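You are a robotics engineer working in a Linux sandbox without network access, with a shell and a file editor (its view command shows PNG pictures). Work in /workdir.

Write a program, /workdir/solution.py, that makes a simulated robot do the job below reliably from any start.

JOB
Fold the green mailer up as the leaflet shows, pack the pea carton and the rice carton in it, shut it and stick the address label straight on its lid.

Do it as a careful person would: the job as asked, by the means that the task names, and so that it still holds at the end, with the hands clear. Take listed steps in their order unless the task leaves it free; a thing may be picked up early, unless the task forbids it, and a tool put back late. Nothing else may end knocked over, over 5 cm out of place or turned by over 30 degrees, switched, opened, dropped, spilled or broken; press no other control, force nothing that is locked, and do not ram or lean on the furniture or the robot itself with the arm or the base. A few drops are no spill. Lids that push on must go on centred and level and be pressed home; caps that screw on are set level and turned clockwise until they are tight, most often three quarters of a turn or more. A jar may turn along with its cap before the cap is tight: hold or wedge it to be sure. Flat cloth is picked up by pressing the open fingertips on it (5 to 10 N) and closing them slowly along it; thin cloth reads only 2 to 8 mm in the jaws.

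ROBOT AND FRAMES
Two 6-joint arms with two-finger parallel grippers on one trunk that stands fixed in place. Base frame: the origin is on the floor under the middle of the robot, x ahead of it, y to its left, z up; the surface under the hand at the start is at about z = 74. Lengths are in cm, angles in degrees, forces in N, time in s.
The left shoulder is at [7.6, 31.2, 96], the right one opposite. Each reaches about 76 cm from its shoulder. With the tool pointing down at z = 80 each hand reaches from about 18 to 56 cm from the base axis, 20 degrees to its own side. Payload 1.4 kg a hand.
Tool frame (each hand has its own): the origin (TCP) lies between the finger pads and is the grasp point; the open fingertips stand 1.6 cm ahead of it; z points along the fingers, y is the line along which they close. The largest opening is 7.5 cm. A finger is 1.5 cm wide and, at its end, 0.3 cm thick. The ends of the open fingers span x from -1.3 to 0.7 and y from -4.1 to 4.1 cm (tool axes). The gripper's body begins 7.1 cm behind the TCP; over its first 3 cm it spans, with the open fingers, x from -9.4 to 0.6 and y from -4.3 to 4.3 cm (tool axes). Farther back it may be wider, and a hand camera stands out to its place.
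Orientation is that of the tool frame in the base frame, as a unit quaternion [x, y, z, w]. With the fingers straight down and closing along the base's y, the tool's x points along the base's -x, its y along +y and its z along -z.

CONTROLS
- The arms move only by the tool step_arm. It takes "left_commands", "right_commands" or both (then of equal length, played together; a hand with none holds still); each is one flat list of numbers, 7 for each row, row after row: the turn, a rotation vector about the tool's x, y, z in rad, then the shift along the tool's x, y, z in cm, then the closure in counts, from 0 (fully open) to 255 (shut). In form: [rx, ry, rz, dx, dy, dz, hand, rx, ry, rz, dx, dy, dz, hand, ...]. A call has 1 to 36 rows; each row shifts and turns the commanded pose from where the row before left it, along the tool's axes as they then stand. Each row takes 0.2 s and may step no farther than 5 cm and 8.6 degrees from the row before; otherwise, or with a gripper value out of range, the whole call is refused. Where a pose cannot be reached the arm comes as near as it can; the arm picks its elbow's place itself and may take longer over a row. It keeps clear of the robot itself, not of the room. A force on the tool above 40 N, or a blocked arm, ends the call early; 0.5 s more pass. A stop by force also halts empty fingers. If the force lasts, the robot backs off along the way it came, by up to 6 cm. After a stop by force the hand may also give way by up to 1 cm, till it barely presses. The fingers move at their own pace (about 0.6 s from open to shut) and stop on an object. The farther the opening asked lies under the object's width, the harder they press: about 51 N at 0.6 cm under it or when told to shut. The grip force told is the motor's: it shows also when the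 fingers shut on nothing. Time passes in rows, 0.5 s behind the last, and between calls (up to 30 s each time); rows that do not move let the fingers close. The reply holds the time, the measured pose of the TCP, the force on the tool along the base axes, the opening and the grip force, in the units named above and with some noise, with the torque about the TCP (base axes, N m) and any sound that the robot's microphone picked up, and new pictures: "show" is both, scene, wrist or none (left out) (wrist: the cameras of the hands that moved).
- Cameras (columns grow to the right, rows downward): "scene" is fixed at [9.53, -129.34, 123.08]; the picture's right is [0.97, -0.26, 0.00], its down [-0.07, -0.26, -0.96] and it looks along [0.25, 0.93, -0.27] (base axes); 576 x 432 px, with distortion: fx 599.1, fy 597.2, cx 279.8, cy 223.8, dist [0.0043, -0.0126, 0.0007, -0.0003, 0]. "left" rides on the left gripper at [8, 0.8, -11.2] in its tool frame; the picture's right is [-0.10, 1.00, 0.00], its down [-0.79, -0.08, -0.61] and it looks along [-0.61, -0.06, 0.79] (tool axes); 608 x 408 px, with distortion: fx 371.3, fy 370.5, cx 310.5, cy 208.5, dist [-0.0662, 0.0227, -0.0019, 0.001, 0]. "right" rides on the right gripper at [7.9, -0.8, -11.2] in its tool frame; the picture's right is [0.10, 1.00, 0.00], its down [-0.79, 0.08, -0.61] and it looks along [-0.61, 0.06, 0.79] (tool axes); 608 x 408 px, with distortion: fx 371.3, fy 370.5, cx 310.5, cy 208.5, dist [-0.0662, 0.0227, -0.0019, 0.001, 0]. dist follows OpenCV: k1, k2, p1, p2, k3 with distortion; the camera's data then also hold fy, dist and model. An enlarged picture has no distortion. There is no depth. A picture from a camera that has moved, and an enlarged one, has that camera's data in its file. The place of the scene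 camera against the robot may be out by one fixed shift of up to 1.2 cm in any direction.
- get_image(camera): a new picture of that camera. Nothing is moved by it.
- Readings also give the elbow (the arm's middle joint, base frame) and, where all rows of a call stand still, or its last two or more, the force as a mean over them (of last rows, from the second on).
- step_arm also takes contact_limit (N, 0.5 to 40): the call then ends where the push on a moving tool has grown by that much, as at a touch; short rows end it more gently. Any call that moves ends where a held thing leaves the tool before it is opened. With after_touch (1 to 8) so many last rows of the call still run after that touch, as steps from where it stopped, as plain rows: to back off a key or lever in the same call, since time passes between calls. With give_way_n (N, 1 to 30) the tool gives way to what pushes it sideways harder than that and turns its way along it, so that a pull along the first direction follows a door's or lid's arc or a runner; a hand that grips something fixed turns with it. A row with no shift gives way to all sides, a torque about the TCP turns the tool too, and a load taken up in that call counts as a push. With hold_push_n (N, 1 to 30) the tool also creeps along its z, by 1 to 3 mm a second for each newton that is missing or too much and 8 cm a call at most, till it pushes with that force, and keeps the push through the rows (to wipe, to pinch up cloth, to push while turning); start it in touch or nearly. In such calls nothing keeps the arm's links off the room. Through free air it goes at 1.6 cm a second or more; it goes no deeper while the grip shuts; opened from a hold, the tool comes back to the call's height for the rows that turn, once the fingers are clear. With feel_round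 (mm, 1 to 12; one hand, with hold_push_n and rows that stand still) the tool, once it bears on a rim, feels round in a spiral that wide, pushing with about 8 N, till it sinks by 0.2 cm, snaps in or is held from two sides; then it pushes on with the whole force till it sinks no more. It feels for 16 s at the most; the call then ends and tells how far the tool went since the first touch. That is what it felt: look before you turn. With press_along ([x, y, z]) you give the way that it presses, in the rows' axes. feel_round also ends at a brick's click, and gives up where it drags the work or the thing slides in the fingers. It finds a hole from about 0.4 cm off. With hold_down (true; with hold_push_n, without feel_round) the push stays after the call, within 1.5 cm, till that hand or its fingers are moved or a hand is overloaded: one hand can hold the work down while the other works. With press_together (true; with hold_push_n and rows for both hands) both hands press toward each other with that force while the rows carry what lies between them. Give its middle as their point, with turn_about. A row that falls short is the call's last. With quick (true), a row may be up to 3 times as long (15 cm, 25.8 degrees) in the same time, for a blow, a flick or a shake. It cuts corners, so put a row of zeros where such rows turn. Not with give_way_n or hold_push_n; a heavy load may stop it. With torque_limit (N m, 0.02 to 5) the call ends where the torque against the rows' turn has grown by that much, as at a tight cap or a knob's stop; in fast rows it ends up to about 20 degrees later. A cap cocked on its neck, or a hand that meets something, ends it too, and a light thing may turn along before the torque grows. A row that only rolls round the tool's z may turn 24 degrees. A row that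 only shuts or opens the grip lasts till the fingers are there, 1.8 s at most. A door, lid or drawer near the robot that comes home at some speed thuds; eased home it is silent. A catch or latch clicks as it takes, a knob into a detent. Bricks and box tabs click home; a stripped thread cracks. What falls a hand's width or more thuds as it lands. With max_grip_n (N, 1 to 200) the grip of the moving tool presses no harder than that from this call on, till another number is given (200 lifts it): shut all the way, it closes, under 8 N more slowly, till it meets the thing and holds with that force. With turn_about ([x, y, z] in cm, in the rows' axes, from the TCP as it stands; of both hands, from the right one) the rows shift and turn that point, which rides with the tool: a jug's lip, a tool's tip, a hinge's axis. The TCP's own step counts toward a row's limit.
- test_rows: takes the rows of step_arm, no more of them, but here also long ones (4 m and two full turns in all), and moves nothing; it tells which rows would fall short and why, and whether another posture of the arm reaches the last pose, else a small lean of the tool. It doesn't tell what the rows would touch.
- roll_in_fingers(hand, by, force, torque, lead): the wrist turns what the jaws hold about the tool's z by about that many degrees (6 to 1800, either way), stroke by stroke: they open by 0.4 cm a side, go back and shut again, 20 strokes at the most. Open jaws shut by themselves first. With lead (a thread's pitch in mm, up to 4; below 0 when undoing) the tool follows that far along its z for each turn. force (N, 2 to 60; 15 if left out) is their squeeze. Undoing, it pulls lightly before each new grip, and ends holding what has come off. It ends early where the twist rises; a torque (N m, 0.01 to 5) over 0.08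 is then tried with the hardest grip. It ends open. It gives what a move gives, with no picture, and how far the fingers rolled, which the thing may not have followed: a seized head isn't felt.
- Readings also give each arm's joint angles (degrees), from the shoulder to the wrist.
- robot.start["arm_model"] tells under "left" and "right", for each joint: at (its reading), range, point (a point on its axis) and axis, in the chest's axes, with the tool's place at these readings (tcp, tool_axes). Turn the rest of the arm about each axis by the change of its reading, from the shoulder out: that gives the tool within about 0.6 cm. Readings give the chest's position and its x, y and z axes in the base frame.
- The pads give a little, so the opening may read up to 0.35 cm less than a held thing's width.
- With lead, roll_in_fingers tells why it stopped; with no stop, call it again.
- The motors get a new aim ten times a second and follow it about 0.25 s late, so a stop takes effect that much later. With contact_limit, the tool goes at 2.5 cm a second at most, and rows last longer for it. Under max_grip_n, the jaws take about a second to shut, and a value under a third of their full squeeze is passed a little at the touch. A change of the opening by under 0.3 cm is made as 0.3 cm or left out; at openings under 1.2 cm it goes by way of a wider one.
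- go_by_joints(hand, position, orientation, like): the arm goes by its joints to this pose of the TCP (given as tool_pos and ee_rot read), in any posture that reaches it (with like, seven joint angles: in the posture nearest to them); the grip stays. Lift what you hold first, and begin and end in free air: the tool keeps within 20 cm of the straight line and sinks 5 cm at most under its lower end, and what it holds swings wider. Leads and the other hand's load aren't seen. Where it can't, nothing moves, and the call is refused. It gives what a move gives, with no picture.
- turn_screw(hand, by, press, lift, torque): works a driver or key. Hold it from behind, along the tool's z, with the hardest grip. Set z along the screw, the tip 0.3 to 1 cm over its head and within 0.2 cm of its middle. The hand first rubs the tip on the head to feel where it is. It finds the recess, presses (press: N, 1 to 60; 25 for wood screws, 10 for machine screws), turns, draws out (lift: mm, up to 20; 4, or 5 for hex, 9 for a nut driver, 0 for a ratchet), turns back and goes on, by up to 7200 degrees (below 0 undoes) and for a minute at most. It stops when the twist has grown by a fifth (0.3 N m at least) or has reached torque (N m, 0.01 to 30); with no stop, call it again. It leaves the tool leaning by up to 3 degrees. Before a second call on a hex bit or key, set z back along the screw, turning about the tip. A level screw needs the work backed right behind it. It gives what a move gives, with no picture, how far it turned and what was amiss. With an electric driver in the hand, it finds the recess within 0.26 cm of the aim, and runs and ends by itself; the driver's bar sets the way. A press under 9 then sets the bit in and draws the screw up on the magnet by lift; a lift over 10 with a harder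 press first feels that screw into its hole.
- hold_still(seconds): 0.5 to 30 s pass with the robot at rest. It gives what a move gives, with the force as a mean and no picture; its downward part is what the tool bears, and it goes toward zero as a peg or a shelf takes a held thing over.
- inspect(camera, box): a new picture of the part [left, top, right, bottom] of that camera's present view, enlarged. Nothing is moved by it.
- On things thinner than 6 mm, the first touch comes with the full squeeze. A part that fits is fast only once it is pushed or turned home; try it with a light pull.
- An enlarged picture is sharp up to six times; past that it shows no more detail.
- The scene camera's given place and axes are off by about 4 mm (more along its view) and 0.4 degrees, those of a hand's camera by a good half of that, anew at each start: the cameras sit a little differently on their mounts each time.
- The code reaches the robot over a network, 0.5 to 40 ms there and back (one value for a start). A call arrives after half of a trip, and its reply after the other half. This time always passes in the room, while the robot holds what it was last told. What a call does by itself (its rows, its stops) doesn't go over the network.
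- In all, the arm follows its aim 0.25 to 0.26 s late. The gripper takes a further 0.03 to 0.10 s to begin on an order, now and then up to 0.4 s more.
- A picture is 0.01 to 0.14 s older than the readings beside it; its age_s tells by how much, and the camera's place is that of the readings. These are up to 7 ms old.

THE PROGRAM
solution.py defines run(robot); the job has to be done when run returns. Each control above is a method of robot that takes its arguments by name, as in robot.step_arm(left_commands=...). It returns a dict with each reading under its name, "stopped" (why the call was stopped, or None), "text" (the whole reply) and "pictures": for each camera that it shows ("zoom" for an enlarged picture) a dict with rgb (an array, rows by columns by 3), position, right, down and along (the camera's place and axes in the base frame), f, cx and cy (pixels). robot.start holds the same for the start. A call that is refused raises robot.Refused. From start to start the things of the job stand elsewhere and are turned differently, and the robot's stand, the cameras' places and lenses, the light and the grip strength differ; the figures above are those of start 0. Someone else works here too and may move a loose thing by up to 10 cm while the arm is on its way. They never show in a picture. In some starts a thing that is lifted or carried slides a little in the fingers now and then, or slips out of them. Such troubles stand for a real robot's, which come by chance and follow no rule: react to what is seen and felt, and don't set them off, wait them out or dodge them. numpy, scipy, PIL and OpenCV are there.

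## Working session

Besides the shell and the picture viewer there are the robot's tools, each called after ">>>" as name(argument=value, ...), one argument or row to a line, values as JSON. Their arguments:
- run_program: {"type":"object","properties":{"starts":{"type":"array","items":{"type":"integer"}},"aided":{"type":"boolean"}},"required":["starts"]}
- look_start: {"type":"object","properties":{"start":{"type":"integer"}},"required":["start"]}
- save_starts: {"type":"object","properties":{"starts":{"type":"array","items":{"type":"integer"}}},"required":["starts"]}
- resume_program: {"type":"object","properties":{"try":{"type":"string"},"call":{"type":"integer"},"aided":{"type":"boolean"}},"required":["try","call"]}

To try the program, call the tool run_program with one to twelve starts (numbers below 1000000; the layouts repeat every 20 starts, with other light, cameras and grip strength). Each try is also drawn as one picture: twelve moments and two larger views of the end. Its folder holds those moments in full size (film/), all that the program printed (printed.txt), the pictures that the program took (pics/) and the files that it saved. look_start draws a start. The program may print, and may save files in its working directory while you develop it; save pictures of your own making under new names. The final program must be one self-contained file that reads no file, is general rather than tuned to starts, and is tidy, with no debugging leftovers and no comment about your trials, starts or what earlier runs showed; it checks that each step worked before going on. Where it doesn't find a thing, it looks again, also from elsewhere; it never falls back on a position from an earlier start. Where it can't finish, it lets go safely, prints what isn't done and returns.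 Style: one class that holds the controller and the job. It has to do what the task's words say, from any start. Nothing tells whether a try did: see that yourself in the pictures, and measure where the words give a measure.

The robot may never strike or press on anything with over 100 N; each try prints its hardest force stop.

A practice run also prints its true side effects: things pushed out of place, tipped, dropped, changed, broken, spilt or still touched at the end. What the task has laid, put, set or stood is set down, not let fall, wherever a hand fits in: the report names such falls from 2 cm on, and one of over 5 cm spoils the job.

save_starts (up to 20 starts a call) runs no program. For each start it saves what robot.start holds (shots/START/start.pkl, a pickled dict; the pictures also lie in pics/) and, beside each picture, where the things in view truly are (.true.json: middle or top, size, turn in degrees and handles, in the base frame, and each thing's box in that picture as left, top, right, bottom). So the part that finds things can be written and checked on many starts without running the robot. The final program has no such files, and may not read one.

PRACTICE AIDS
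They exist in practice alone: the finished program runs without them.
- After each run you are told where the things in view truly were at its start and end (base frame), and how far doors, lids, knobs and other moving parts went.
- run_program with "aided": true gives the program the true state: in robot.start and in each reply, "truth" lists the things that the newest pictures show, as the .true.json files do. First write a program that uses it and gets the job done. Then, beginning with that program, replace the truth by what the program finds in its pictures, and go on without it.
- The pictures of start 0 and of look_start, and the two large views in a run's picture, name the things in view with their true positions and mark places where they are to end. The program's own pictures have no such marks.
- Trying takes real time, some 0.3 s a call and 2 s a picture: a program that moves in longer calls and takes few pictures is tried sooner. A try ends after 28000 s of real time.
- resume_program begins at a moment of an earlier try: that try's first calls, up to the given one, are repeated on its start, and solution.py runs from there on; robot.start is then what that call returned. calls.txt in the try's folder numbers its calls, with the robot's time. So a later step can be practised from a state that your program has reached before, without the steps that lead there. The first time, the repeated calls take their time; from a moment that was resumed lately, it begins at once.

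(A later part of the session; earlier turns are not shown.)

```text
truly, at the end (base frame, cm): green mailer middle [42.5, -3.1, 74.1], turned -89.0 degrees; address label middle [43.3, -5.0, 79.4], turned -85.0 degrees; green mailer left wall top middle [42.3, 7.0, 79.5], turned to 85.6 degrees (shut 90.0, open 0.0); green mailer right wall top middle [42.8, -13.1, 79.5], turned to 88.0 degrees (shut 90.0, open 0.0); green mailer left outer wall middle [42.3, 7.3, 76.8], turned to 89.5 degrees (shut 90.0, open 0.0); green mailer right outer wall middle [42.8, -13.4, 76.8], turned to 89.5 degrees (shut 90.0, open 0.0); green mailer left lid wing middle [42.2, 6.2, 77.3], turned to 89.2 degrees (shut 90.0, open 0.0); green mailer right lid wing middle [42.7, -12.3, 77.3], turned to 89.6 degrees (shut 90.0, open 0.0); green mailer left inner wall middle [42.3, 6.6, 76.9], turned to 93.6 degrees (shut 90.0, open 0.0); green mailer right inner wall middle [42.8, -12.7, 76.9], turned to 91.3 degrees (shut 90.0, open 0.0); parcel goods board middle [43.4, 25.8, 75.9], turned -84.0 degrees; green mailer lid middle [42.6, -3.0, 79.2], turned to 91.3 degrees (shut 90.0, open 0.0); label feeder middle [41.8, -42.8, 78.6], turned -81.0 degrees; green mailer front wall middle [36.3, -3.2, 76.8], turned to 89.4 degrees (shut 90.0, open 0.0); green mailer tuck flap middle [36.7, -3.2, 76.7], turned to 88.2 degrees (shut 90.0, open 0.0); green mailer back wall middle [48.6, -2.9, 76.8], turned to 90.9 degrees (shut 90.0, open 0.0)
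truly, parts that move: green mailer left inner wall turns from 90 (shut) to 0 (open) degrees: 0 at the start, -0.8 to 106.2 on the way, 93.6 at the end; green mailer left wall top turns from 90 (shut) to 0 (open) degrees: 0 at the start, -0.4 to 95.9 on the way, 85.6 at the end; green mailer left outer wall turns from 90 (shut) to 0 (open) degrees: 0 at the start, 0 to 90.6 on the way, 89.5 at the end; green mailer left front ear turns from 90 (shut) to 0 (open) degrees: -0 at the start, -19.4 to 145.3 on the way, 89.5 at the end; green mailer front wall turns from 90 (shut) to 0 (open) degrees: 0 at the start, 0 to 143 on the way, 89.4 at the end; green mailer left back ear turns from 90 (shut) to 0 (open) degrees: 0 at the start, -38.9 to 148.6 on the way, 89.5 at the end; green mailer right front ear turns from 90 (shut) to 0 (open) degrees: -0 at the start, -19.4 to 147.9 on the way, 89.5 at the end; green mailer right outer wall turns from 90 (shut) to 0 (open) degrees: 0 at the start, 0 to 90.5 on the way, 89.5 at the end

start 318: the program ran to its end; ended at 806 s after 372 calls; force stops 0; side effects: none; picture: runs/122_start318/film.png
truly, at the start (base frame, cm): green mailer middle [36.2, 0.7, 74.1], turned -134.0 degrees; pea carton middle [40.9, 46.4, 76.3], turned 170.0 degrees; green mailer inside top [36.5, 0.5, 74.3], turned -134.0 degrees; rice carton middle [38.4, 35.7, 76.3], turned 163.0 degrees; address label middle [31.6, -37.1, 82.4], turned -79.0 degrees; green mailer left front ear middle [38.9, 15.9, 74.1], turned to -0.0 degrees (shut 90.0, open 0.0); green mailer right outer wall middle [27.1, -8.6, 74.1], turned to 0.0 degrees (shut 90.0, open 0.0); green mailer right wall top middle [25.1, -10.7, 74.1], turned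 to 0.0 degrees (shut 90.0, open 0.0); green mailer right front ear middle [21.1, -2.3, 74.1], turned to -0.0 degrees (shut 90.0, open 0.0); green mailer right inner wall middle [23.0, -12.8, 74.1], turned to 0.0 degrees (shut 90.0, open 0.0); parcel goods board middle [39.7, 41.1, 75.9], turned 167.0 degrees; green mailer right back ear middle [33.6, -14.4, 74.1], turned to 0.0 degrees (shut 90.0, open 0.0); green mailer front wall middle [29.9, 6.9, 74.1], turned to 0.0 degrees (shut 90.0, open 0.0); green mailer back wall middle [42.5, -5.4, 74.1], turned to -0.0 degrees (shut 90.0, open 0.0); green mailer left outer wall middle [45.3, 10.0, 74.1], turned to 0.0 degrees (shut 90.0, open 0.0); green mailer left wall top middle [47.4, 12.2, 74.1], turned to 0.0 degrees (shut 90.0, open 0.0)
truly, at the end (base frame, cm): green mailer middle [40.7, -4.4, 74.1], turned -92.0 degrees; address label middle [41.6, -6.3, 79.5], turned -93.0 degrees; green mailer right wall top middle [40.3, -14.4, 79.5], turned to 90.1 degrees (shut 90.0, open 0.0); green mailer left wall top middle [41.1, 5.6, 79.5], turned to 89.2 degrees (shut 90.0, open 0.0); green mailer right outer wall middle [40.3, -14.7, 76.8], turned to 89.5 degrees (shut 90.0, open 0.0); green mailer right lid wing middle [40.3, -13.5, 77.3], turned to 93.4 degrees (shut 90.0, open 0.0); green mailer right inner wall middle [40.3, -14.0, 76.8], turned to 89.2 degrees (shut 90.0, open 0.0); green mailer left outer wall middle [41.1, 6.0, 76.8], turned to 89.5 degrees (shut 90.0, open 0.0); green mailer left lid wing middle [41.0, 4.8, 77.3], turned to 90.8 degrees (shut 90.0, open 0.0); green mailer left inner wall middle [41.1, 5.2, 76.9], turned to 90.0 degrees (shut 90.0, open 0.0); label feeder middle [35.2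, -36.4, 78.6], turned -79.0 degrees; parcel label board middle [40.0, -35.4, 75.9], turned -79.0 degrees; green mailer lid middle [40.8, -4.4, 79.2], turned to 91.3 degrees (shut 90.0, open 0.0); green mailer front wall middle [34.5, -4.1, 76.8], turned to 89.4 degrees (shut 90.0, open 0.0); green mailer tuck flap middle [34.8, -4.1, 76.7], turned to 88.2 degrees (shut 90.0, open 0.0); green mailer back wall middle [46.8, -4.6, 76.8], turned to 90.9 degrees (shut 90.0, open 0.0)
truly, parts that move: green mailer left front ear turns from 90 (shut) to 0 (open) degrees: -0 at the start, -20.1 to 148.1 on the way, 89.5 at the end; green mailer right outer wall turns from 90 (shut) to 0 (open) degrees: 0 at the start, 0 to 90.5 on the way, 89.5 at the end; green mailer right wall top turns from 90 (shut) to 0 (open) degrees: 0 at the start, -0.3 to 99.4 on the way, 90.1 at the end; green mailer right front ear turns from 90 (shut) to 0 (open) degrees: -0 at the start, -20.1 to 147.9 on the way, 89.5 at the end; green mailer right inner wall turns from 90 (shut) to 0 (open) degrees: 0 at the start, -0.3 to 103.8 on the way, 89.2 at the end; green mailer right back ear turns from 90 (shut) to 0 (open) degrees: 0 at the start, -73.2 to 152 on the way, 89.5 at the end; green mailer front wall turns from 90 (shut) to 0 (open) degrees: 0 at the start, 0 to 143.3 on the way, 89.4 at the end; green mailer back wall turns from 90 (shut) to 0 (open) degrees: -0 at the start, -0 to 160.6 on the way, 90.9 at the end

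start 319: the program ran to its end; ended at 810 s after 385 calls; force stops 0; side effects: none; picture: runs/122_start319/film.png
truly, at the start (base frame, cm): green mailer middle [38.3, 8.2, 74.1], turned -87.0 degrees; pea carton middle [39.3, 53.1, 76.3], turned -167.0 degrees; green mailer inside top [38.7, 8.2, 74.3], turned -87.0 degrees; rice carton middle [41.1, 42.3, 76.3], turned -174.0 degrees; address label middle [36.8, -31.3, 82.4], turned -93.0 degrees; green mailer right front ear middle [30.4, -5.0, 74.1], turned to -0.0 degrees (shut 90.0, open 0.0); green mailer front wall middle [29.5, 7.7, 74.1], turned to 0.0 degrees (shut 90.0, open 0.0); green mailer right outer wall middle [39.1, -4.8, 74.1], turned to 0.0 degrees (shut 90.0, open 0.0); green mailer right wall top middle [39.2, -7.8, 74.1], turned to 0.0 degrees (shut 90.0, open 0.0); green mailer left front ear middle [28.9, 20.3, 74.1], turned to -0.0 degrees (shut 90.0, open 0.0); green mailer left wall top middle [37.4, 24.1, 74.1], turned to 0.0 degrees (shut 90.0, open 0.0); green mailer right inner wall middle [39.4, -10.7, 74.1], turned to 0.0 degrees (shut 90.0, open 0.0); green mailer left inner wall middle [37.2, 27.1, 74.1], turned to 0.0 degrees (shut 90.0, open 0.0); green mailer left outer wall middle [37.5, 21.2, 74.1], turned to 0.0 degrees (shut 90.0, open 0.0); green mailer right back ear middle [47.7, -4.0, 74.1], turned to 0.0 degrees (shut 90.0, open 0.0); green mailer left back ear middle [46.2, 21.4, 74.1], turned to 0.0 degrees (shut 90.0, open 0.0)
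truly, at the end (base frame, cm): green mailer middle [40.4, 0.2, 74.1], turned -88.0 degrees; address label middle [41.5, -2.0, 79.4], turned -89.0 degrees; green mailer left wall top middle [40.1, 10.2, 79.5], turned to 88.5 degrees (shut 90.0, open 0.0); green mailer right wall top middle [40.7, -9.8, 79.5], turned to 84.5 degrees (shut 90.0, open 0.0); green mailer left outer wall middle [40.1, 10.6, 76.8], turned to 89.5 degrees (shut 90.0, open 0.0); green mailer left lid wing middle [40.1, 9.4, 77.3], turned to 90.6 degrees (shut 90.0, open 0.0); green mailer right outer wall middle [40.7, -10.1, 76.8], turned to 89.5 degrees (shut 90.0, open 0.0); green mailer left inner wall middle [40.1, 9.9, 76.9], turned to 90.7 degrees (shut 90.0, open 0.0); green mailer right lid wing middle [40.6, -9.0, 77.3], turned to 89.8 degrees (shut 90.0, open 0.0); green mailer right inner wall middle [40.7, -9.4, 76.9], turned to 94.7 degrees (shut 90.0, open 0.0); label feeder middle [40.6, -31.5, 78.6], turned -93.0 degrees; green mailer lid middle [40.5, 0.2, 79.2], turned to 91.3 degrees (shut 90.0, open 0.0); parcel label board middle [45.5, -31.7, 75.9], turned -93.0 degrees; green mailer front wall middle [34.2, 0.0, 76.8], turned to 89.4 degrees (shut 90.0, open 0.0); green mailer tuck flap middle [34.6, 0.0, 76.7], turned to 88.2 degrees (shut 90.0, open 0.0); green mailer back wall middle [46.5, 0.4, 76.8], turned to 90.9 degrees (shut 90.0, open 0.0)
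truly, parts that move: green mailer right front ear turns from 90 (shut) to 0 (open) degrees: -0 at the start, -23.6 to 151.5 on the way, 89.5 at the end; green mailer front wall turns from 90 (shut) to 0 (open) degrees: 0 at the start, 0 to 144.6 on the way, 89.4 at the end; green mailer right outer wall turns from 90 (shut) to 0 (open) degrees: 0 at the start, 0 to 90.5 on the way, 89.5 at the end; green mailer right wall top turns from 90 (shut) to 0 (open) degrees: 0 at the start, -0.2 to 99.5 on the way, 84.5 at the end; green mailer left front ear turns from 90 (shut) to 0 (open) degrees: -0 at the start, -23.6 to 151.1 on the way, 89.5 at the end; green mailer left wall top turns from 90 (shut) to 0 (open) degrees: 0 at the start, -0.3 to 98.7 on the way, 88.5 at the end; green mailer right inner wall turns from 90 (shut) to 0 (open) degrees: 0 at the start, -0.2 to 98.1 on the way, 94.7 at the end; green mailer left inner wall turns from 90 (shut) to 0 (open) degrees: 0 at the start, 0 to 110.8 on the way, 90.7 at the end

start 300: the program ran to its end; ended at 810 s after 384 calls; force stops 0; side effects: none; picture: runs/122_start300/film.png
truly, at the start (base frame, cm): green mailer middle [42.0, -0.3, 74.1], turned -75.0 degrees; pea carton middle [38.1, 30.7, 76.3], turned -78.0 degrees; green mailer inside top [42.4, -0.1, 74.3], turned -75.0 degrees; rice carton middle [49.0, 32.4, 76.3], turned -85.0 degrees; address label middle [36.8, -44.4, 82.4], turned -67.0 degrees; green mailer front wall middle [33.5, -2.6, 74.1], turned to 0.0 degrees (shut 90.0, open 0.0); green mailer right front ear middle [36.9, -14.8, 74.1], turned to -0.0 degrees (shut 90.0, open 0.0); green mailer left front ear middle [30.3, 9.7, 74.1], turned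 to -0.0 degrees (shut 90.0, open 0.0); green mailer left inner wall middle [37.0, 18.0, 74.1], turned to 0.0 degrees (shut 90.0, open 0.0); green mailer left wall top middle [37.8, 15.2, 74.1], turned to 0.0 degrees (shut 90.0, open 0.0); green mailer left outer wall middle [38.6, 12.3, 74.1], turned to 0.0 degrees (shut 90.0, open 0.0); green mailer right outer wall middle [45.4, -12.8, 74.1], turned to 0.0 degrees (shut 90.0, open 0.0); green mailer right wall top middle [46.2, -15.7, 74.1], turned to 0.0 degrees (shut 90.0, open 0.0); green mailer right inner wall middle [46.9, -18.5, 74.1], turned to 0.0 degrees (shut 90.0, open 0.0); green mailer left back ear middle [47.0, 14.3, 74.1], turned to 0.0 degrees (shut 90.0, open 0.0); green mailer back wall middle [50.5, 2.1, 74.1], turned to -0.0 degrees (shut 90.0, open 0.0)
truly, at the end (base frame, cm): green mailer middle [41.3, -3.6, 74.1], turned -90.0 degrees; address label middle [42.0, -5.8, 79.5], turned -90.0 degrees; green mailer right wall top middle [41.3, -13.6, 79.5], turned to 88.0 degrees (shut 90.0, open 0.0); green mailer left wall top middle [41.3, 6.5, 79.5], turned to 89.9 degrees (shut 90.0, open 0.0); green mailer right outer wall middle [41.3, -13.9, 76.8], turned to 89.5 degrees (shut 90.0, open 0.0); green mailer left outer wall middle [41.3, 6.8, 76.8], turned to 89.5 degrees (shut 90.0, open 0.0); green mailer right lid wing middle [41.2, -12.7, 77.3], turned to 92.1 degrees (shut 90.0, open 0.0); green mailer left lid wing middle [41.3, 5.6, 77.3], turned to 90.5 degrees (shut 90.0, open 0.0); green mailer right inner wall middle [41.3, -13.2, 76.9], turned to 91.3 degrees (shut 90.0, open 0.0); green mailer left inner wall middle [41.3, 6.1, 76.8], turned to 89.3 degrees (shut 90.0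, open 0.0); green mailer lid middle [41.4, -3.6, 79.2], turned to 91.0 degrees (shut 90.0, open 0.0); label feeder middle [40.2, -42.9, 78.6], turned -67.0 degrees; green mailer front wall middle [35.1, -3.5, 76.8], turned to 89.3 degrees (shut 90.0, open 0.0); green mailer tuck flap middle [35.4, -3.5, 76.7], turned to 88.5 degrees (shut 90.0, open 0.0); parcel goods board middle [43.5, 31.5, 75.9], turned -81.0 degrees; green mailer back wall middle [47.4, -3.6, 76.8], turned to 91.1 degrees (shut 90.0, open 0.0)
truly, parts that move: green mailer front wall turns from 90 (shut) to 0 (open) degrees: 0 at the start, 0 to 146.3 on the way, 89.3 at the end; green mailer right front ear turns from 90 (shut) to 0 (open) degrees: -0 at the start, -27.9 to 151.3 on the way, 89.5 at the end; green mailer left front ear turns from 90 (shut) to 0 (open) degrees: -0 at the start, -27.9 to 147.2 on the way, 89.5 at the end; green mailer left inner wall turns from 90 (shut) to 0 (open) degrees: 0 at the start, -1.1 to 104.9 on the way, 89.3 at the end; green mailer left wall top turns from 90 (shut) to 0 (open) degrees: 0 at the start, -0.2 to 98.8 on the way, 89.9 at the end; green mailer left outer wall turns from 90 (shut) to 0 (open) degrees: 0 at the start, 0 to 90.5 on the way, 89.5 at the end; green mailer right outer wall turns from 90 (shut) to 0 (open) degrees: 0 at the start, 0 to 90.5 on the way, 89.5 at the end; green mailer right wall top turns from 90 (shut) to 0 (open) degrees: 0 at the start, -0.2 to 99.2 on the way, 88 at the end

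start 301: the program ran to its end; ended at 788 s after 360 calls; force stops 0; side effects: none; picture: runs/122_start301/film.png
truly, at the start (base frame, cm): green mailer middle [41.4, -4.9, 74.1], turned -72.0 degrees; pea carton middle [39.9, 32.5, 76.3], turned -87.0 degrees; green mailer inside top [41.7, -4.8, 74.3], turned -72.0 degrees; rice carton middle [50.9, 32.5, 76.3], turned -94.0 degrees; address label middle [38.3, -44.3, 82.4], turned -71.0 degrees; green mailer left inner wall middle [35.7, 13.2, 74.1], turned to 0.0 degrees (shut 90.0, open 0.0); green mailer front wall middle [33.0, -7.5, 74.1], turned to 0.0 degrees (shut 90.0, open 0.0); green mailer left wall top middle [36.5, 10.4, 74.1], turned to 0.0 degrees (shut 90.0, open 0.0); green mailer right front ear middle [36.9, -19.6, 74.1], turned to -0.0 degrees (shut 90.0, open 0.0); green mailer left front ear middle [29.3, 4.6, 74.1], turned to -0.0 degrees (shut 90.0, open 0.0); green mailer left outer wall middle [37.4, 7.5, 74.1], turned to 0.0 degrees (shut 90.0, open 0.0); green mailer right outer wall middle [45.3, -17.3, 74.1], turned to 0.0 degrees (shut 90.0, open 0.0); green mailer left back ear middle [45.8, 9.8, 74.1], turned to 0.0 degrees (shut 90.0, open 0.0); green mailer right wall top middle [46.2, -20.1, 74.1], turned to 0.0 degrees (shut 90.0, open 0.0); green mailer right inner wall middle [47.1, -22.9, 74.1], turned to 0.0 degrees (shut 90.0, open 0.0); green mailer back wall middle [49.8, -2.2, 74.1], turned to -0.0 degrees (shut 90.0, open 0.0)
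truly, at the end (base frame, cm): green mailer middle [42.6, -3.9, 74.1], turned -91.0 degrees; address label middle [43.2, -6.3, 79.4], turned -89.0 degrees; green mailer left wall top middle [42.7, 6.1, 79.5], turned to 88.5 degrees (shut 90.0, open 0.0); green mailer right wall top middle [42.5, -13.9, 79.4], turned to 91.0 degrees (shut 90.0, open 0.0); green mailer left outer wall middle [42.7, 6.4, 76.8], turned to 89.5 degrees (shut 90.0, open 0.0); green mailer left lid wing middle [42.7, 5.3, 77.3], turned to 90.7 degrees (shut 90.0, open 0.0); green mailer left inner wall middle [42.7, 5.7, 76.9], turned to 90.7 degrees (shut 90.0, open 0.0); green mailer right outer wall middle [42.5, -14.3, 76.8], turned to 89.5 degrees (shut 90.0, open 0.0); green mailer right lid wing middle [42.5, -13.1, 77.3], turned to 90.5 degrees (shut 90.0, open 0.0); green mailer right inner wall middle [42.5, -13.6, 76.8], turned to 88.3 degrees (shut 90.0, open 0.0); green mailer lid middle [42.7, -3.9, 79.2], turned to 91.2 degrees (shut 90.0, open 0.0); label feeder middle [41.8, -43.2, 78.6], turned -71.0 degrees; green mailer front wall middle [36.4, -3.8, 76.8], turned to 89.4 degrees (shut 90.0, open 0.0); green mailer tuck flap middle [36.8, -3.8, 76.7], turned to 88.3 degrees (shut 90.0, open 0.0); parcel goods board middle [45.4, 32.5, 75.9], turned -90.0 degrees; green mailer back wall middle [48.7, -4.0, 76.8], turned to 91.0 degrees (shut 90.0, open 0.0)
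truly, parts that move: green mailer left inner wall turns from 90 (shut) to 0 (open) degrees: 0 at the start, -2.3 to 99.3 on the way, 90.7 at the end; green mailer front wall turns from 90 (shut) to 0 (open) degrees: 0 at the start, 0 to 145.4 on the way, 89.4 at the end; green mailer left wall top turns from 90 (shut) to 0 (open) degrees: 0 at the start, -0.2 to 99.3 on the way, 88.5 at the end; green mailer right front ear turns from 90 (shut) to 0 (open) degrees: -0 at the start, -25.8 to 149.9 on the way, 89.5 at the end; green mailer left front ear turns from 90 (shut) to 0 (open) degrees: -0 at the start, -25.8 to 144.9 on the way, 89.5 at the end; green mailer left outer wall turns from 90 (shut) to 0 (open) degrees: 0 at the start, 0 to 90.5 on the way, 89.5 at the end; green mailer right outer wall turns from 90 (shut) to 0 (open) degrees: 0 at the start, 0 to 90.5 on the way, 89.5 at the end; green mailer left back ear turns from 90 (shut) to 0 (open) degrees: 0 at the start, -39.3 to 148.4 on the way, 89.5 at the end

start 302: the program ran to its end; ended at 695 s after 364 calls; force stops 0; side effects: rice carton was let fall 4 cm into its place; picture: runs/122_start302/film.png
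truly, at the start (base frame, cm): green mailer middle [48.4, -8.8, 74.1], turned -129.0 degrees; pea carton middle [51.5, 21.0, 76.3], turned -82.0 degrees; green mailer inside top [48.7, -9.1, 74.3], turned -129.0 degrees; rice carton middle [62.4, 22.0, 76.3], turned -89.0 degrees; address label middle [46.7, -54.3, 82.4], turned -76.0 degrees; green mailer right front ear middle [33.6, -13.2, 74.1], turned to -0.0 degrees (shut 90.0, open 0.0); green mailer right wall top middle [38.2, -21.2, 74.1], turned to 0.0 degrees (shut 90.0, open 0.0); green mailer right inner wall middle [36.4, -23.5, 74.1], turned to 0.0 degrees (shut 90.0, open 0.0); green mailer right outer wall middle [40.1, -18.9, 74.1], turned to 0.0 degrees (shut 90.0, open 0.0); green mailer front wall middle [41.6, -3.3, 74.1], turned to 0.0 degrees (shut 90.0, open 0.0); green mailer right back ear middle [47.0, -24.2, 74.1], turned to 0.0 degrees (shut 90.0, open 0.0); green mailer back wall middle [55.2, -14.4, 74.1], turned to -0.0 degrees (shut 90.0, open 0.0); green mailer right lid wing middle [55.0, -28.6, 74.1], turned to 0.0 degrees (shut 90.0, open 0.0); green mailer left front ear middle [49.7, 6.5, 74.1], turned to -0.0 degrees (shut 90.0, open 0.0); green mailer left outer wall middle [56.6, 1.2, 74.1], turned to 0.0 degrees (shut 90.0, open 0.0); green mailer lid middle [61.9, -19.9, 74.1], turned to 0.0 degrees (shut 90.0, open 0.0)
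truly, at the end (base frame, cm): green mailer middle [41.7, -6.6, 74.1], turned -89.0 degrees; pea carton middle [42.2, -10.2, 75.7], turned 1.0 degrees; green mailer inside top [42.1, -6.6, 74.3], turned -89.0 degrees; rice carton middle [62.4, 22.0, 76.3], turned -90.0 degrees; address label middle [46.7, -54.3, 82.4], turned -76.0 degrees; green mailer left lid wing middle [47.9, 4.7, 85.6], turned to -2.0 degrees (shut 90.0, open 0.0); green mailer right lid wing middle [48.3, -17.5, 85.6], turned to -0.7 degrees (shut 90.0, open 0.0); green mailer left wall top middle [41.5, 3.5, 79.5], turned to 90.2 degrees (shut 90.0, open 0.0); green mailer right wall top middle [42.0, -16.6, 79.5], turned to 90.4 degrees (shut 90.0, open 0.0); green mailer left outer wall middle [41.5, 3.8, 76.8], turned to 89.5 degrees (shut 90.0, open 0.0); green mailer left front ear middle [38.1, 3.4, 76.7], turned to 89.5 degrees (shut 90.0, open 0.0); green mailer left inner wall middle [41.5, 3.1, 76.8], turned to 89.0 degrees (shut 90.0, open 0.0); green mailer right outer wall middle [42.0, -16.9, 76.8], turned to 89.5 degrees (shut 90.0, open 0.0); green mailer right front ear middle [38.5, -16.7, 76.7], turned to 89.5 degrees (shut 90.0, open 0.0); green mailer right inner wall middle [42.0, -16.2, 76.8], turned to 88.9 degrees (shut 90.0, open 0.0); green mailer left back ear middle [45.0, 3.5, 76.7], turned to 89.5 degrees (shut 90.0, open 0.0)
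truly, parts that move: green mailer right front ear turns from 90 (shut) to 0 (open) degrees: -0 at the start, -29.4 to 147.8 on the way, 89.5 at the end; green mailer right wall top turns from 90 (shut) to 0 (open) degrees: 0 at the start, -0.2 to 99.4 on the way, 90.4 at the end; green mailer right inner wall turns from 90 (shut) to 0 (open) degrees: 0 at the start, -1.1 to 109.4 on the way, 88.9 at the end; green mailer right outer wall turns from 90 (shut) to 0 (open) degrees: 0 at the start, 0 to 90.5 on the way, 89.5 at the end; green mailer front wall turns from 90 (shut) to 0 (open) degrees: 0 at the start, 0 to 147.1 on the way, 89.2 at the end; green mailer right back ear turns from 90 (shut) to 0 (open) degrees: 0 at the start, -37 to 145.3 on the way, 89.5 at the end; green mailer back wall turns from 90 (shut) to 0 (open) degrees: -0 at the start, -0 to 150.2 on the way, 89.4 at the end; green mailer right lid wing turns from 90 (shut) to 0 (open) degrees: 0 at the start, -0.8 to 0.5 on the way, -0.7 at the end
Not finished: the rice carton is not packed (the step failed each time); the steps after that are not done.

start 303: the program ran to its end; ended at 779 s after 366 calls; force stops 0; side effects: none; picture: runs/122_start303/film.png
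truly, at the start (base frame, cm): green mailer middle [42.6, -6.6, 74.1], turned -88.0 degrees; pea carton middle [46.2, 39.7, 76.3], turned -172.0 degrees; green mailer inside top [43.0, -6.6, 74.3], turned -88.0 degrees; rice carton middle [47.1, 28.8, 76.3], turned -179.0 degrees; address label middle [44.4, -45.4, 82.4], turned -83.0 degrees; green mailer front wall middle [33.8, -7.0, 74.1], turned to 0.0 degrees (shut 90.0, open 0.0); green mailer right front ear middle [34.4, -19.7, 74.1], turned to -0.0 degrees (shut 90.0, open 0.0); green mailer left front ear middle [33.4, 5.7, 74.1], turned to -0.0 degrees (shut 90.0, open 0.0); green mailer left inner wall middle [41.8, 12.3, 74.1], turned to 0.0 degrees (shut 90.0, open 0.0); green mailer left wall top middle [41.9, 9.3, 74.1], turned to 0.0 degrees (shut 90.0, open 0.0); green mailer left outer wall middle [42.1, 6.3, 74.1], turned to 0.0 degrees (shut 90.0, open 0.0); green mailer right outer wall middle [43.1, -19.6, 74.1], turned to 0.0 degrees (shut 90.0, open 0.0); green mailer right wall top middle [43.2, -22.6, 74.1], turned to 0.0 degrees (shut 90.0, open 0.0); green mailer right inner wall middle [43.3, -25.6, 74.1], turned to 0.0 degrees (shut 90.0, open 0.0); green mailer left back ear middle [50.7, 6.4, 74.1], turned to 0.0 degrees (shut 90.0, open 0.0); green mailer back wall middle [51.4, -6.3, 74.1], turned to -0.0 degrees (shut 90.0, open 0.0)
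truly, at the end (base frame, cm): green mailer middle [42.3, -4.0, 74.1], turned -91.0 degrees; address label middle [43.2, -6.2, 79.4], turned -90.0 degrees; green mailer left wall top middle [42.6, 6.0, 79.5], turned to 89.5 degrees (shut 90.0, open 0.0); green mailer right wall top middle [42.1, -14.0, 79.5], turned to 90.4 degrees (shut 90.0, open 0.0); green mailer left outer wall middle [42.6, 6.4, 76.8], turned to 89.5 degrees (shut 90.0, open 0.0); green mailer left lid wing middle [42.5, 5.2, 77.3], turned to 91.8 degrees (shut 90.0, open 0.0); green mailer right outer wall middle [42.1, -14.3, 76.8], turned to 89.5 degrees (shut 90.0, open 0.0); green mailer left inner wall middle [42.6, 5.7, 76.9], turned to 89.7 degrees (shut 90.0, open 0.0); green mailer right lid wing middle [42.0, -13.1, 77.3], turned to 92.8 degrees (shut 90.0, open 0.0); green mailer right inner wall middle [42.1, -13.6, 76.8], turned to 88.8 degrees (shut 90.0, open 0.0); green mailer lid middle [42.4, -4.0, 79.2], turned to 91.2 degrees (shut 90.0, open 0.0); green mailer front wall middle [36.2, -3.8, 76.8], turned to 89.4 degrees (shut 90.0, open 0.0); green mailer tuck flap middle [36.5, -3.8, 76.7], turned to 88.3 degrees (shut 90.0, open 0.0); green mailer back wall middle [48.4, -4.1, 76.8], turned to 91.0 degrees (shut 90.0, open 0.0); parcel goods board middle [46.7, 34.3, 75.9], turned -175.0 degrees; label feeder middle [48.1, -45.0, 78.6], turned -83.0 degrees
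truly, parts that move: green mailer front wall turns from 90 (shut) to 0 (open) degrees: 0 at the start, 0 to 144.7 on the way, 89.4 at the end; green mailer right front ear turns from 90 (shut) to 0 (open) degrees: -0 at the start, -24 to 147.8 on the way, 89.5 at the end; green mailer left front ear turns from 90 (shut) to 0 (open) degrees: -0 at the start, -24 to 145.6 on the way, 89.5 at the end; green mailer left inner wall turns from 90 (shut) to 0 (open) degrees: 0 at the start, -0.2 to 107 on the way, 89.7 at the end; green mailer left wall top turns from 90 (shut) to 0 (open) degrees: 0 at the start, -0.3 to 98.5 on the way, 89.5 at the end; green mailer left outer wall turns from 90 (shut) to 0 (open) degrees: 0 at the start, 0 to 90.6 on the way, 89.5 at the end; green mailer right outer wall turns from 90 (shut) to 0 (open) degrees: 0 at the start, 0 to 90.5 on the way, 89.5 at the end; green mailer right wall top turns from 90 (shut) to 0 (open) degrees: 0 at the start, -0.3 to 99.4 on the way, 90.4 at the end
```

```bash
cd /workdir; ls runs/122_start302 | head -20; wc -l runs/122_start302/calls.txt; awk 'NR>=255' runs/122_start302/calls.txt | cut -c1-260 | head -130
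```

```text
calls.txt
film
film.png
pics
printed.txt
solution.py
364 runs/122_start302/calls.txt
255 546.5 s get_image
256 546.5 s inspect
257 549.8 s step_arm
258 551.7 s step_arm
259 553.8 s step_arm
260 557.0 s step_arm
261 557.0 s get_image
262 557.0 s get_image
263 557.1 s inspect
264 557.3 s get_image
265 559.5 s step_arm
266 561.9 s step_arm
267 563.4 s hold_still
268 563.4 s get_image
269 568.2 s step_arm
270 569.7 s hold_still
271 569.7 s get_image
272 571.3 s step_arm
273 575.3 s step_arm
274 578.4 s step_arm
275 580.1 s step_arm
276 583.1 s step_arm
277 583.9 s go_by_joints
278 583.9 s get_image
279 583.9 s get_image
280 583.9 s inspect
281 584.2 s get_image
282 584.2 s get_image
283 584.3 s get_image
284 584.3 s get_image
285 586.5 s step_arm
286 588.9 s step_arm
287 590.4 s hold_still
288 590.4 s get_image
289 594.9 s step_arm
290 596.4 s hold_still
291 596.4 s get_image
292 598.0 s step_arm
293 602.0 s step_arm
294 605.1 s step_arm
295 606.9 s step_arm
296 610.0 s step_arm
297 610.8 s go_by_joints
298 610.8 s get_image
299 610.8 s get_image
300 610.9 s inspect
301 611.0 s get_image
302 611.1 s get_image
303 611.1 s get_image
304 611.1 s get_image
305 613.3 s step_arm
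306 616.3 s step_arm
307 617.8 s hold_still
308 617.8 s get_image
309 622.5 s step_arm
310 624.1 s hold_still
311 624.1 s get_image
312 625.6 s step_arm
313 629.6 s step_arm
314 632.1 s step_arm
315 633.8 s step_arm
316 636.8 s step_arm
317 637.5 s go_by_joints
318 637.6 s get_image
319 637.6 s get_image
320 637.6 s inspect
321 637.9 s get_image
322 637.9 s get_image
323 638.0 s get_image
324 638.0 s get_image
325 640.2 s step_arm
326 643.0 s step_arm
327 644.5 s hold_still
328 644.5 s get_image
329 649.1 s step_arm
330 650.6 s hold_still
331 650.6 s get_image
332 652.2 s step_arm
333 654.6 s step_arm
334 656.7 s step_arm
335 658.9 s step_arm
336 662.0 s step_arm
337 662.8 s go_by_joints
338 663.5 s go_by_joints
339 664.2 s step_arm
340 664.3 s get_image
341 664.3 s get_image
342 664.3 s inspect
343 664.6 s get_image
344 664.6 s get_image
345 666.8 s step_arm
346 669.4 s step_arm
347 670.9 s hold_still
348 670.9 s get_image
349 675.2 s step_arm
350 676.8 s hold_still
351 676.8 s get_image
352 678.4 s step_arm
353 682.8 s step_arm
354 686.0 s step_arm
355 687.7 s step_arm
356 690.6 s step_arm
357 691.4 s go_by_joints
358 691.4 s get_image
359 691.5 s get_image
360 691.5 s inspect
361 691.7 s get_image
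362 691.8 s get_image
363 693.9 s step_arm
364 695.0 s step_arm
```

View /workdir/runs/122_start302/film.png

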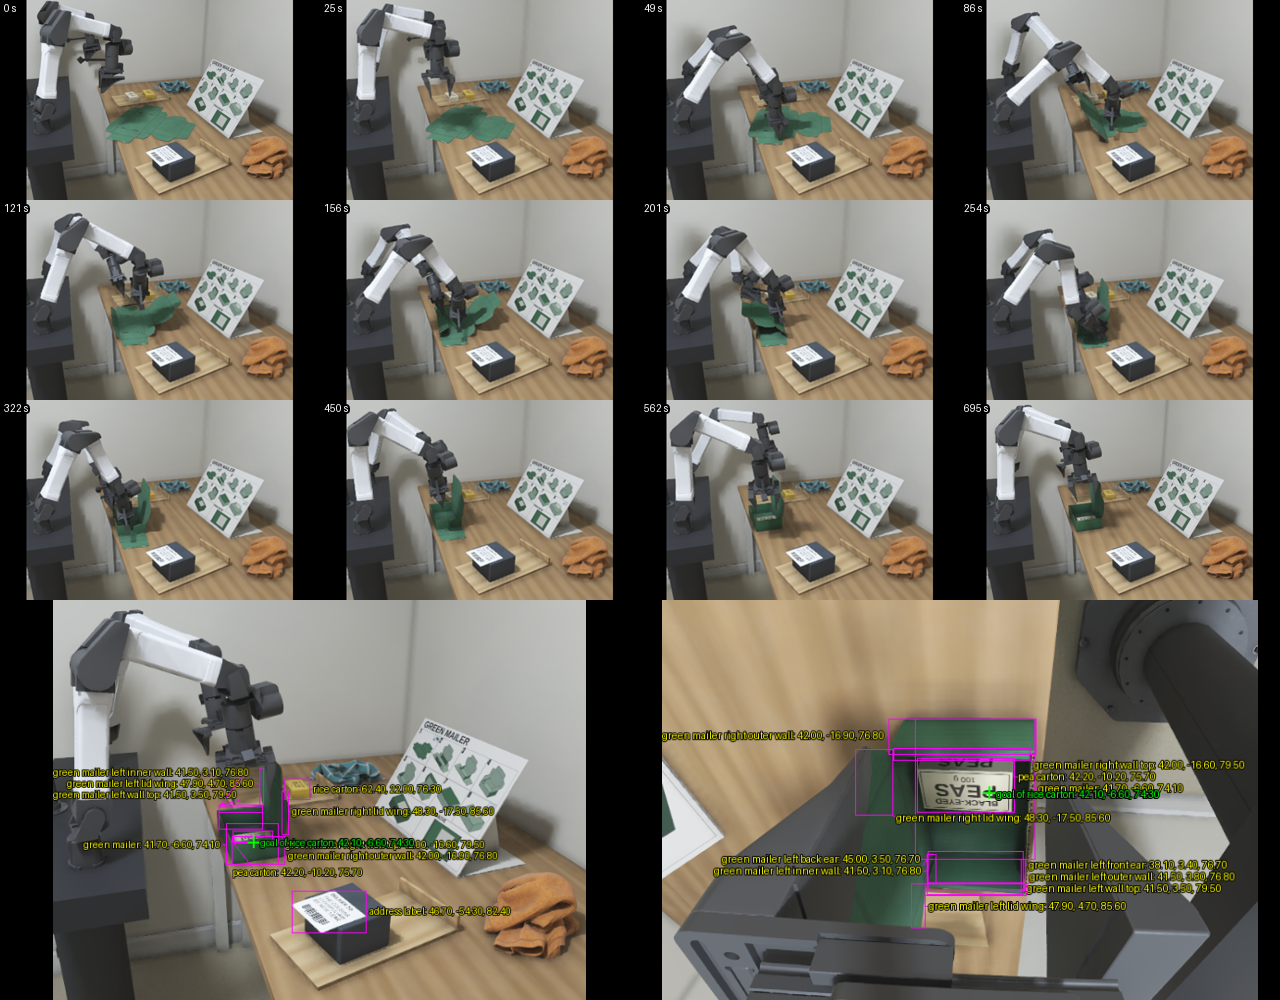

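```bash
cd /workdir; ls runs/122_start302/pics | tail -90 | grep png | tr '\n' ' '; cat tools/see.py | head -30; sed -n 1,277p src/b_ctrl.py
```

```text
304_left.png 305_right.png 306_zoom.png 307_left.png 312_left.png 315_left.png 322_left.png 323_right.png 324_zoom.png 325_left.png 326_right.png 327_left.png 328_right.png 332_left.png 336_left.png 343_left.png 344_right.png 345_zoom.png 346_left.png 347_right.png 348_left.png 349_right.png 353_left.png 356_left.png 364_left.png 365_right.png 366_zoom.png 367_left.png 368_right.png 369_left.png 370_right.png 374_left.png 377_left.png 387_left.png 388_right.png 389_zoom.png 390_left.png 391_right.png 395_left.png 398_left.png 405_left.png 406_right.png 407_zoom.png 408_left.png 409_right.png import sys; sys.path.insert(0,'/workdir/tools')
from recs import *
run=sys.argv[1]; ns=[int(a) for a in sys.argv[2:]]; ims=[]; j=job(run)
for r in recs(run):
    if r['n'] in ns:
        v=views(j,r)
        for w,q in zip(v,r['views']):
            im=und(w,q)
            if r['what']=='thing':
                k=r['kind']; e=j.colours(w,k)[1]; im[e>0]=(im[e>0]*0.7+np.array([0,0,70])).astype('u1'); draw(j,w,None,k,r['guess'],(255,0,0),im)
                s,d,a=j.fit(v,k,r['guess'],dict(x=3,y=3,yaw=15,z=.1)); draw(j,w,None,k,s,(0,255,0),im); print(r['n'],a,d,j.cover(v,k,s))
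            if r['what']=='held':
                k=r['kind']; e=j.colours(w,k)[1]; im[e>0]=(im[e>0]*0.7+np.array([0,0,70])).astype('u1'); draw(j,w,None,k,r['guess'],(255,0,0),im)
                s,d,a=j.fit(v,k,r['guess'],r['free']); draw(j,w,None,k,s,(0,255,0),im); print(r['n'],a,d,j.cover(v,k,s))
            im=(255*(im/255.)**.8).astype('u1'); cv2.putText(im,f"{r['n']} {q['camera']}",(5,25),0,.8,(255,255,0),2); ims.append(im)
sheet(ims,'/tmp/a.jpg',3,(500,340))
    # ------------------------------------------------------------------ kinematics

    def read_chain(self, hand):
        model, chest = self.robot.start['arm_model'][hand], vec(*self.robot.start['chest position'])
        axes = np.array(model['axis'], float)[JOINTS]
        return dict(at=np.radians(model['at'])[JOINTS], range=np.radians(model['range'])[JOINTS],
                    points=np.array(model['point'])[JOINTS] + chest, tcp=chest + model['tcp'],
                    axes=axes / np.linalg.norm(axes, axis=1)[:, None],
                    tool=Rotation.from_matrix(np.array(model['tool_axes']).T).as_matrix())

    def forward(self, hand, joints):
        """The tool's place and axes, and a point and the axis of each joint."""
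        chain = self.chain[hand]
        turned, shift, points, axes = np.eye(3), np.zeros(3), [], []
        for point, axis, angle in zip(chain['points'], chain['axes'], np.degrees(joints - chain['at'])):
            points.append(turned @ point + shift)
            axes.append(turned @ axis)
            step = turn(axis, angle)
            shift = shift + turned @ (point - step @ point)
            turned = turned @ step
        return turned @ chain['tcp'] + shift, turned @ chain['tool'], np.array(points), np.array(axes)

    def inverse(self, hand, place, tool, joints, lead=0.0):
        """Joints that come nearest to a pose, and how far short they fall in cm and in degrees."""
        limits = self.chain[hand]['range'] + (self.zeros(hand) - lead)[:, None]
        low = limits[:, 0] + np.radians([3, 3, 26, 2.5, 3, 3])
        high = limits[:, 1] - np.radians([3, 3, 3, 2.5, 3, 3])
        joints, place = np.clip(joints, low, high), place - self.shift(hand)
        for _ in range(30):
            at, axes, points, joint_axes = self.forward(hand, joints)
            error = np.r_[place - at, 6 * rotvec(tool @ axes.T)]
            jacobian = np.vstack([np.cross(joint_axes, at - points).T, 6 * joint_axes.T])
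            damping = (0.2 + 12 * min(np.linalg.norm(error), 1)) * np.eye(6)
            for _ in range(2):
                step = np.linalg.solve(jacobian.T @ jacobian + damping, jacobian.T @ error)
                blocked = ((joints <= low) & (step < 0)) | ((joints >= high) & (step > 0))
                if not blocked.any():
                    break
                jacobian[:, blocked] = 0
            size = np.abs(step).max()
            joints = np.clip(joints + step * 0.3 / max(size, 0.3), low, high)
            if size < 2e-3:
                break
        return joints, np.linalg.norm(error[:3]), np.degrees(np.linalg.norm(error[3:]) / 6)

    def shortfall(self, hand, waypoint):
        """How badly the arm misses a waypoint, and the joints that it would take."""
        goal = self.in_base(hand, waypoint)
        way = goal['place'] - self.chain[hand]['points'][0]
        joints = np.r_[np.arctan2(way[1], way[0]) * self.chain[hand]['axes'][0][2], HOME[1:]]
        for _ in range(4):
            joints, cm, degrees = self.inverse(hand, goal['place'], goal['axes'], joints)
        return cm + degrees / 3, joints

    def zeros(self, hand):
        return np.radians(self.calibration[SLOT[hand]:SLOT[hand] + 6])

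    def shift(self, hand):
        """What has to be added to the tool's place that the true joints give."""
        drift = self.forward(hand, HOME + self.zeros(hand))[0] - self.forward(hand, HOME)[0]
        return self.calibration[SLOT[hand] + 12:SLOT[hand] + 15] - drift

    def slopes(self, hand, joints):
        """How the tool shifts, in cm, and turns for a degree at each joint."""
        tcp, _, points, axes = self.forward(hand, joints + self.zeros(hand))
        return np.vstack([np.radians(np.cross(axes, tcp - points)).T, axes.T])

    def read_joints(self, hand):
        return np.radians(self.reading[hand + '_joint angles'])[JOINTS]

    def read_pose(self, hand):
        return vec(*self.reading[hand + '_tool_pos']), Rotation.from_quat(self.reading[hand + '_ee_rot']).as_matrix()

    def pose(self, hand):
        """Where the tool truly is: its reading, corrected by the calibration."""
        place, axes = self.read_pose(hand)
        read = self.forward(hand, self.read_joints(hand))
        true = self.forward(hand, self.read_joints(hand) + self.zeros(hand))
        return place + true[0] - read[0] + self.shift(hand), true[1] @ read[1].T @ axes

    # ------------------------------------------------------------------ motion

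    def set_frame(self, thing, z=0.0):
        self.origin, self.axes = vec(thing['x'], thing['y'], TABLE + z), rz(thing['yaw'])

    def use(self, hand):
        self.work, self.other = hand, HANDS[hand == 'left']

    def in_base(self, hand, waypoint):
        if 'place' in waypoint:
            return waypoint
        side = MIRROR if hand == 'left' else np.eye(3)
        axes, offset = self.axes @ side @ waypoint['axes'] @ side, side @ waypoint['offset']
        return dict(waypoint, axes=axes, offset=offset, force=self.axes @ side @ waypoint['force'],
                    place=self.origin + self.axes @ side @ waypoint['point'] - axes @ offset)

    def local(self, hand, point):
        """A point of the base frame in the terms of this hand's waypoints."""
        return (MIRROR if hand == 'left' else np.eye(3)) @ self.axes.T @ (point - self.origin)

    def tip(self, hand=None):
        """Where the point of the hand is that its last waypoint was given for."""
        hand = hand or self.work
        place, axes = self.pose(hand)
        return self.local(hand, place + axes @ self.aim[hand]['offset'])

    def width(self, hand=None):
        return self.reading[(hand or self.work) + '_width']

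    def restart(self, hand, sent=None):
        """Plan on from where the hand stands."""
        place, axes = self.pose(hand)
        before = self.aim.get(hand, dict(width=self.width(hand), offset=vec(0, 0, 1.6)))
        self.aim[hand] = dict(before, place=place, axes=axes, force=np.zeros(3), rows=1)
        self.sent[hand] = sent or self.read_pose(hand)
        self.joints[hand] = self.last[hand] = self.read_joints(hand) + self.zeros(hand)
        self.lead[hand], self.friction[hand] = np.zeros(6), np.zeros(6)
        self.unsure.add(hand)

    def command(self, hand, goal):
        """The pose to ask for so that the soft arm comes to the goal and pushes with its force."""
        joints = self.inverse(hand, goal['place'], goal['axes'], self.joints[hand], self.lead[hand])[0]
        place, axes, points, joint_axes = self.forward(hand, joints)
        levers = np.cross(joint_axes, place + axes @ goal['offset'] - points)
        spring = levers @ goal['force'] / 100 / STIFFNESS
        spring /= max(1, np.linalg.norm(spring @ levers) / 8.5, np.linalg.norm(spring @ joint_axes) / 0.26)
        self.friction[hand] = np.clip(self.friction[hand] + (joints + spring - self.last[hand]) / 0.007, -1, 1)
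        self.joints[hand], self.last[hand] = joints, joints + spring
        self.lead[hand] = spring + self.friction[hand] * FRICTION + SAG
        return self.forward(hand, joints + self.lead[hand] - self.zeros(hand))[:2]

    def plan(self, ways):
        """Rows for each hand, and the waypoint that each row leads to."""
        rows, leads_to = {hand: [] for hand in ways}, []
        for index in range(max(len(way) for way in ways.values())):
            count, legs = 1, {}
            for hand, way in ways.items():
                start, end = self.aim[hand], way[min(index, len(way) - 1)]
                twist = np.degrees(rotvec(start['axes'].T @ end['axes']))
                legs[hand], self.aim[hand] = (start, end, twist), end
                shift = end['place'] - start['place']
                lands = (end['place'] + end['axes'] @ end['offset'])[2] < TABLE + 1.3
                count = int(np.ceil(max(count, end['rows'] if index < len(way) else 1, np.linalg.norm(twist) / 7,
                                        np.linalg.norm(shift) / 3, -shift[2] * lands / 0.7,
                                        np.linalg.norm(end['force'] - start['force']) / 5)))
            for part in np.arange(1, count + 1) / count:
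                steps, before = {}, dict(self.last)
                for hand, (start, end, twist) in legs.items():
                    goal = {key: start[key] + part * (end[key] - start[key])
                            for key in ('place', 'width', 'offset', 'force')}
                    place, axes = self.command(hand, dict(goal, axes=start['axes'] @ spin(part * twist)))
                    steps[hand] = (place - self.sent[hand][0], rotvec(self.sent[hand][1].T @ axes),
                                   round(255 * (1 - np.clip(goal['width'], 0, 7.5) / 7.5)))
                split = 1
                for hand, (shift, twist, _) in steps.items():
                    turned = abs(self.last[hand] - before[hand]) / PACE[int(legs[hand][1]['rows'] > 1)]
                    needed = max(np.linalg.norm(shift) / 4.8, np.linalg.norm(twist) / 0.145, *turned)
                    split = max(split, 1 + int(needed))
                leads_to += [index] * split
                for hand, (shift, twist, closure) in steps.items():
                    for _ in range(split):
                        place, axes = self.sent[hand]
                        rows[hand].append([*twist / split, *axes.T @ shift / split, closure])
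                        self.sent[hand] = place + shift / split, axes @ spin(np.degrees(twist / split))
        return rows, leads_to

    def move(self, work=(), other=(), grip=None, resumed=0, **named):
        """Take the hands through their waypoints together.

        After a jolt a hand that holds the work presses again, a little less, and the move goes on more
        slowly. Raises RuntimeError where that doesn't help.
        """
        named = {**named, **{hand: way for hand, way in ((self.work, work), (self.other, other)) if way}}
        ways = {hand: [self.in_base(hand, point) for point in way] for hand, way in named.items()}
        rows, leads_to = self.plan(ways)
        for first in range(0, len(leads_to), 36):
            order = {hand + '_commands': np.ravel(rows[hand][first:first + 36]).tolist() for hand in ways}
            self.reading = self.robot.step_arm(show='none', **order, **({'max_grip_n': grip} if grip else {}))
            self.heard += self.reading['text']
            stopped = self.reading['stopped']
            short = re.search(r'out of reach.*?row (\d+)', self.reading['text'])
            if not stopped and not short:
                continue
            holding = {hand: self.aim[hand] for hand in HANDS if hand not in ways}
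            row = short if not stopped else re.search(r'row (\d+)', stopped)
            row = min(first + (int(row.group(1)) - 1 if row else 0), len(leads_to) - 1)
            for hand in ways:
                self.restart(hand)
                self.aim[hand]['width'] = 7.5 * (1 - rows[hand][row][6] / 255)
            for hand in holding if stopped else ():
                self.restart(hand)
            if resumed > 2 or stopped and ('blocked' in stopped or 'left the tool' in stopped and self.carrying):
                raise RuntimeError(stopped or 'a pose is out of reach')
            for hand, aim in holding.items():
                if stopped and aim['force'].any():
                    self.move(resumed=resumed + 1, **{hand: [dict(aim, rows=5, force=0.85 * aim['force'])]})
            index = leads_to[row] + (not stopped)
            if index <= leads_to[-1]:
                rest = {hand: way[min(index, len(way) - 1):] for hand, way in ways.items()}
                self.move(grip=grip, resumed=resumed + 1,
                          **{hand: [dict(way[0], rows=way[0]['rows'] + 2)] + way[1:] for hand, way in rest.items()})
            return

    def is_free(self, hand, way):
        """Whether the robot finds that the arm can pass the waypoints without meeting itself."""
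        rows, (place, axes) = [], self.sent[hand]
        for point in way:
            goal, tool = self.forward(hand, self.shortfall(hand, point)[1] - self.zeros(hand))[:2]
            rows += [*rotvec(axes.T @ tool), *axes.T @ (goal - place), 0]
            place, axes = goal, tool
        return 'would meet' not in self.robot.test_rows(**{hand + '_commands': [float(x) for x in rows]})['text']

    def both(self, way):
        self.move(left=way, right=way)

    def wait(self, seconds):
        self.reading = self.robot.hold_still(seconds=seconds)

    def go_freely(self, hand, place, axes, joints):
        """Let the robot find its own way through free air to a pose, in a posture like the given one."""
        try:
            self.reading = self.robot.go_by_joints(
                hand=hand, position=place.tolist(), orientation=Rotation.from_matrix(axes).as_quat().tolist(),
                like=np.insert(np.degrees(joints), 2, 0).tolist())
        except self.robot.Refused:
            return
        if self.reading['stopped']:
            self.restart(hand)
        else:
            self.restart(hand, (place, axes))
            self.unsure.discard(hand)

    def resync(self):
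        """In free air, give each hand whose commanded pose is in doubt an absolute one."""
        for hand in sorted(self.unsure):
            place, axes = self.read_pose(hand)
            self.go_freely(hand, place + vec(0, 0, 0.5), axes, self.read_joints(hand))

    def rise(self, hand, height=14.0, back=0.0, width=None):
        """Waypoints that take the push off a hand, draw it back along its fingers and lift it."""
        place, axes = self.pose(hand)
        here = dict(self.aim[hand], place=place, axes=axes, force=np.zeros(3), rows=3)
        here['width'] = here['width'] if width is None else width
        place = place - back * axes[:, 2] + vec(0, 0, 1.5)
        high = vec(place[0], place[1], max(place[2], TABLE + height))
        return [here, dict(here, place=place, rows=2), dict(here, place=high, rows=1)]

    def park(self):
        """Take both hands up beside the mailer, from where their cameras see it."""
        x, y, yaw = (self.mailer[key] for key in ('x', 'y', 'yaw'))
        self.set_frame(dict(x=np.clip(x, 36, 44), y=np.clip(y, -12, 12), yaw=np.clip(yaw, -8, 8)))
        self.both([PARK])
        self.unsure.update(hand for hand in HANDS if np.linalg.norm(self.pose(hand)[0] - self.aim[hand]['place']) > 0.5)
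        self.resync()
        self.set_frame(self.mailer)

    def retreat(self):
        """Let go of whatever is pinched and get clear of the work."""
        self.carrying = None
        for attempt in range(3):
            try:
                self.move(grip=200, **{hand: self.rise(hand, 19, 4, min(7.5, self.width(hand) + 1.5))
                                       for hand in HANDS})
                self.park()
                return
            except (RuntimeError, self.robot.Refused):
                for hand, side in zip(HANDS, (1, -1)):
                    self.restart(hand)
                    if attempt and self.pose(hand)[0][2] > TABLE + 14:
                        self.go_freely(hand, vec(32, side * 30, TABLE + 24), lean(), HOME)

    def press(self, hand, point, axes, force, above=9.0):
        """Come down on a point with shut fingers and keep pushing on it."""
        point = vec(*point)
        self.move(**{hand: [via(point + (0, 0, above), axes), via(point + (0, 0, 2), axes)]})
        self.move(**{hand: [via(point, axes, rows=3), via(point, axes, rows=5, force=(0, 0, -force))]})
```

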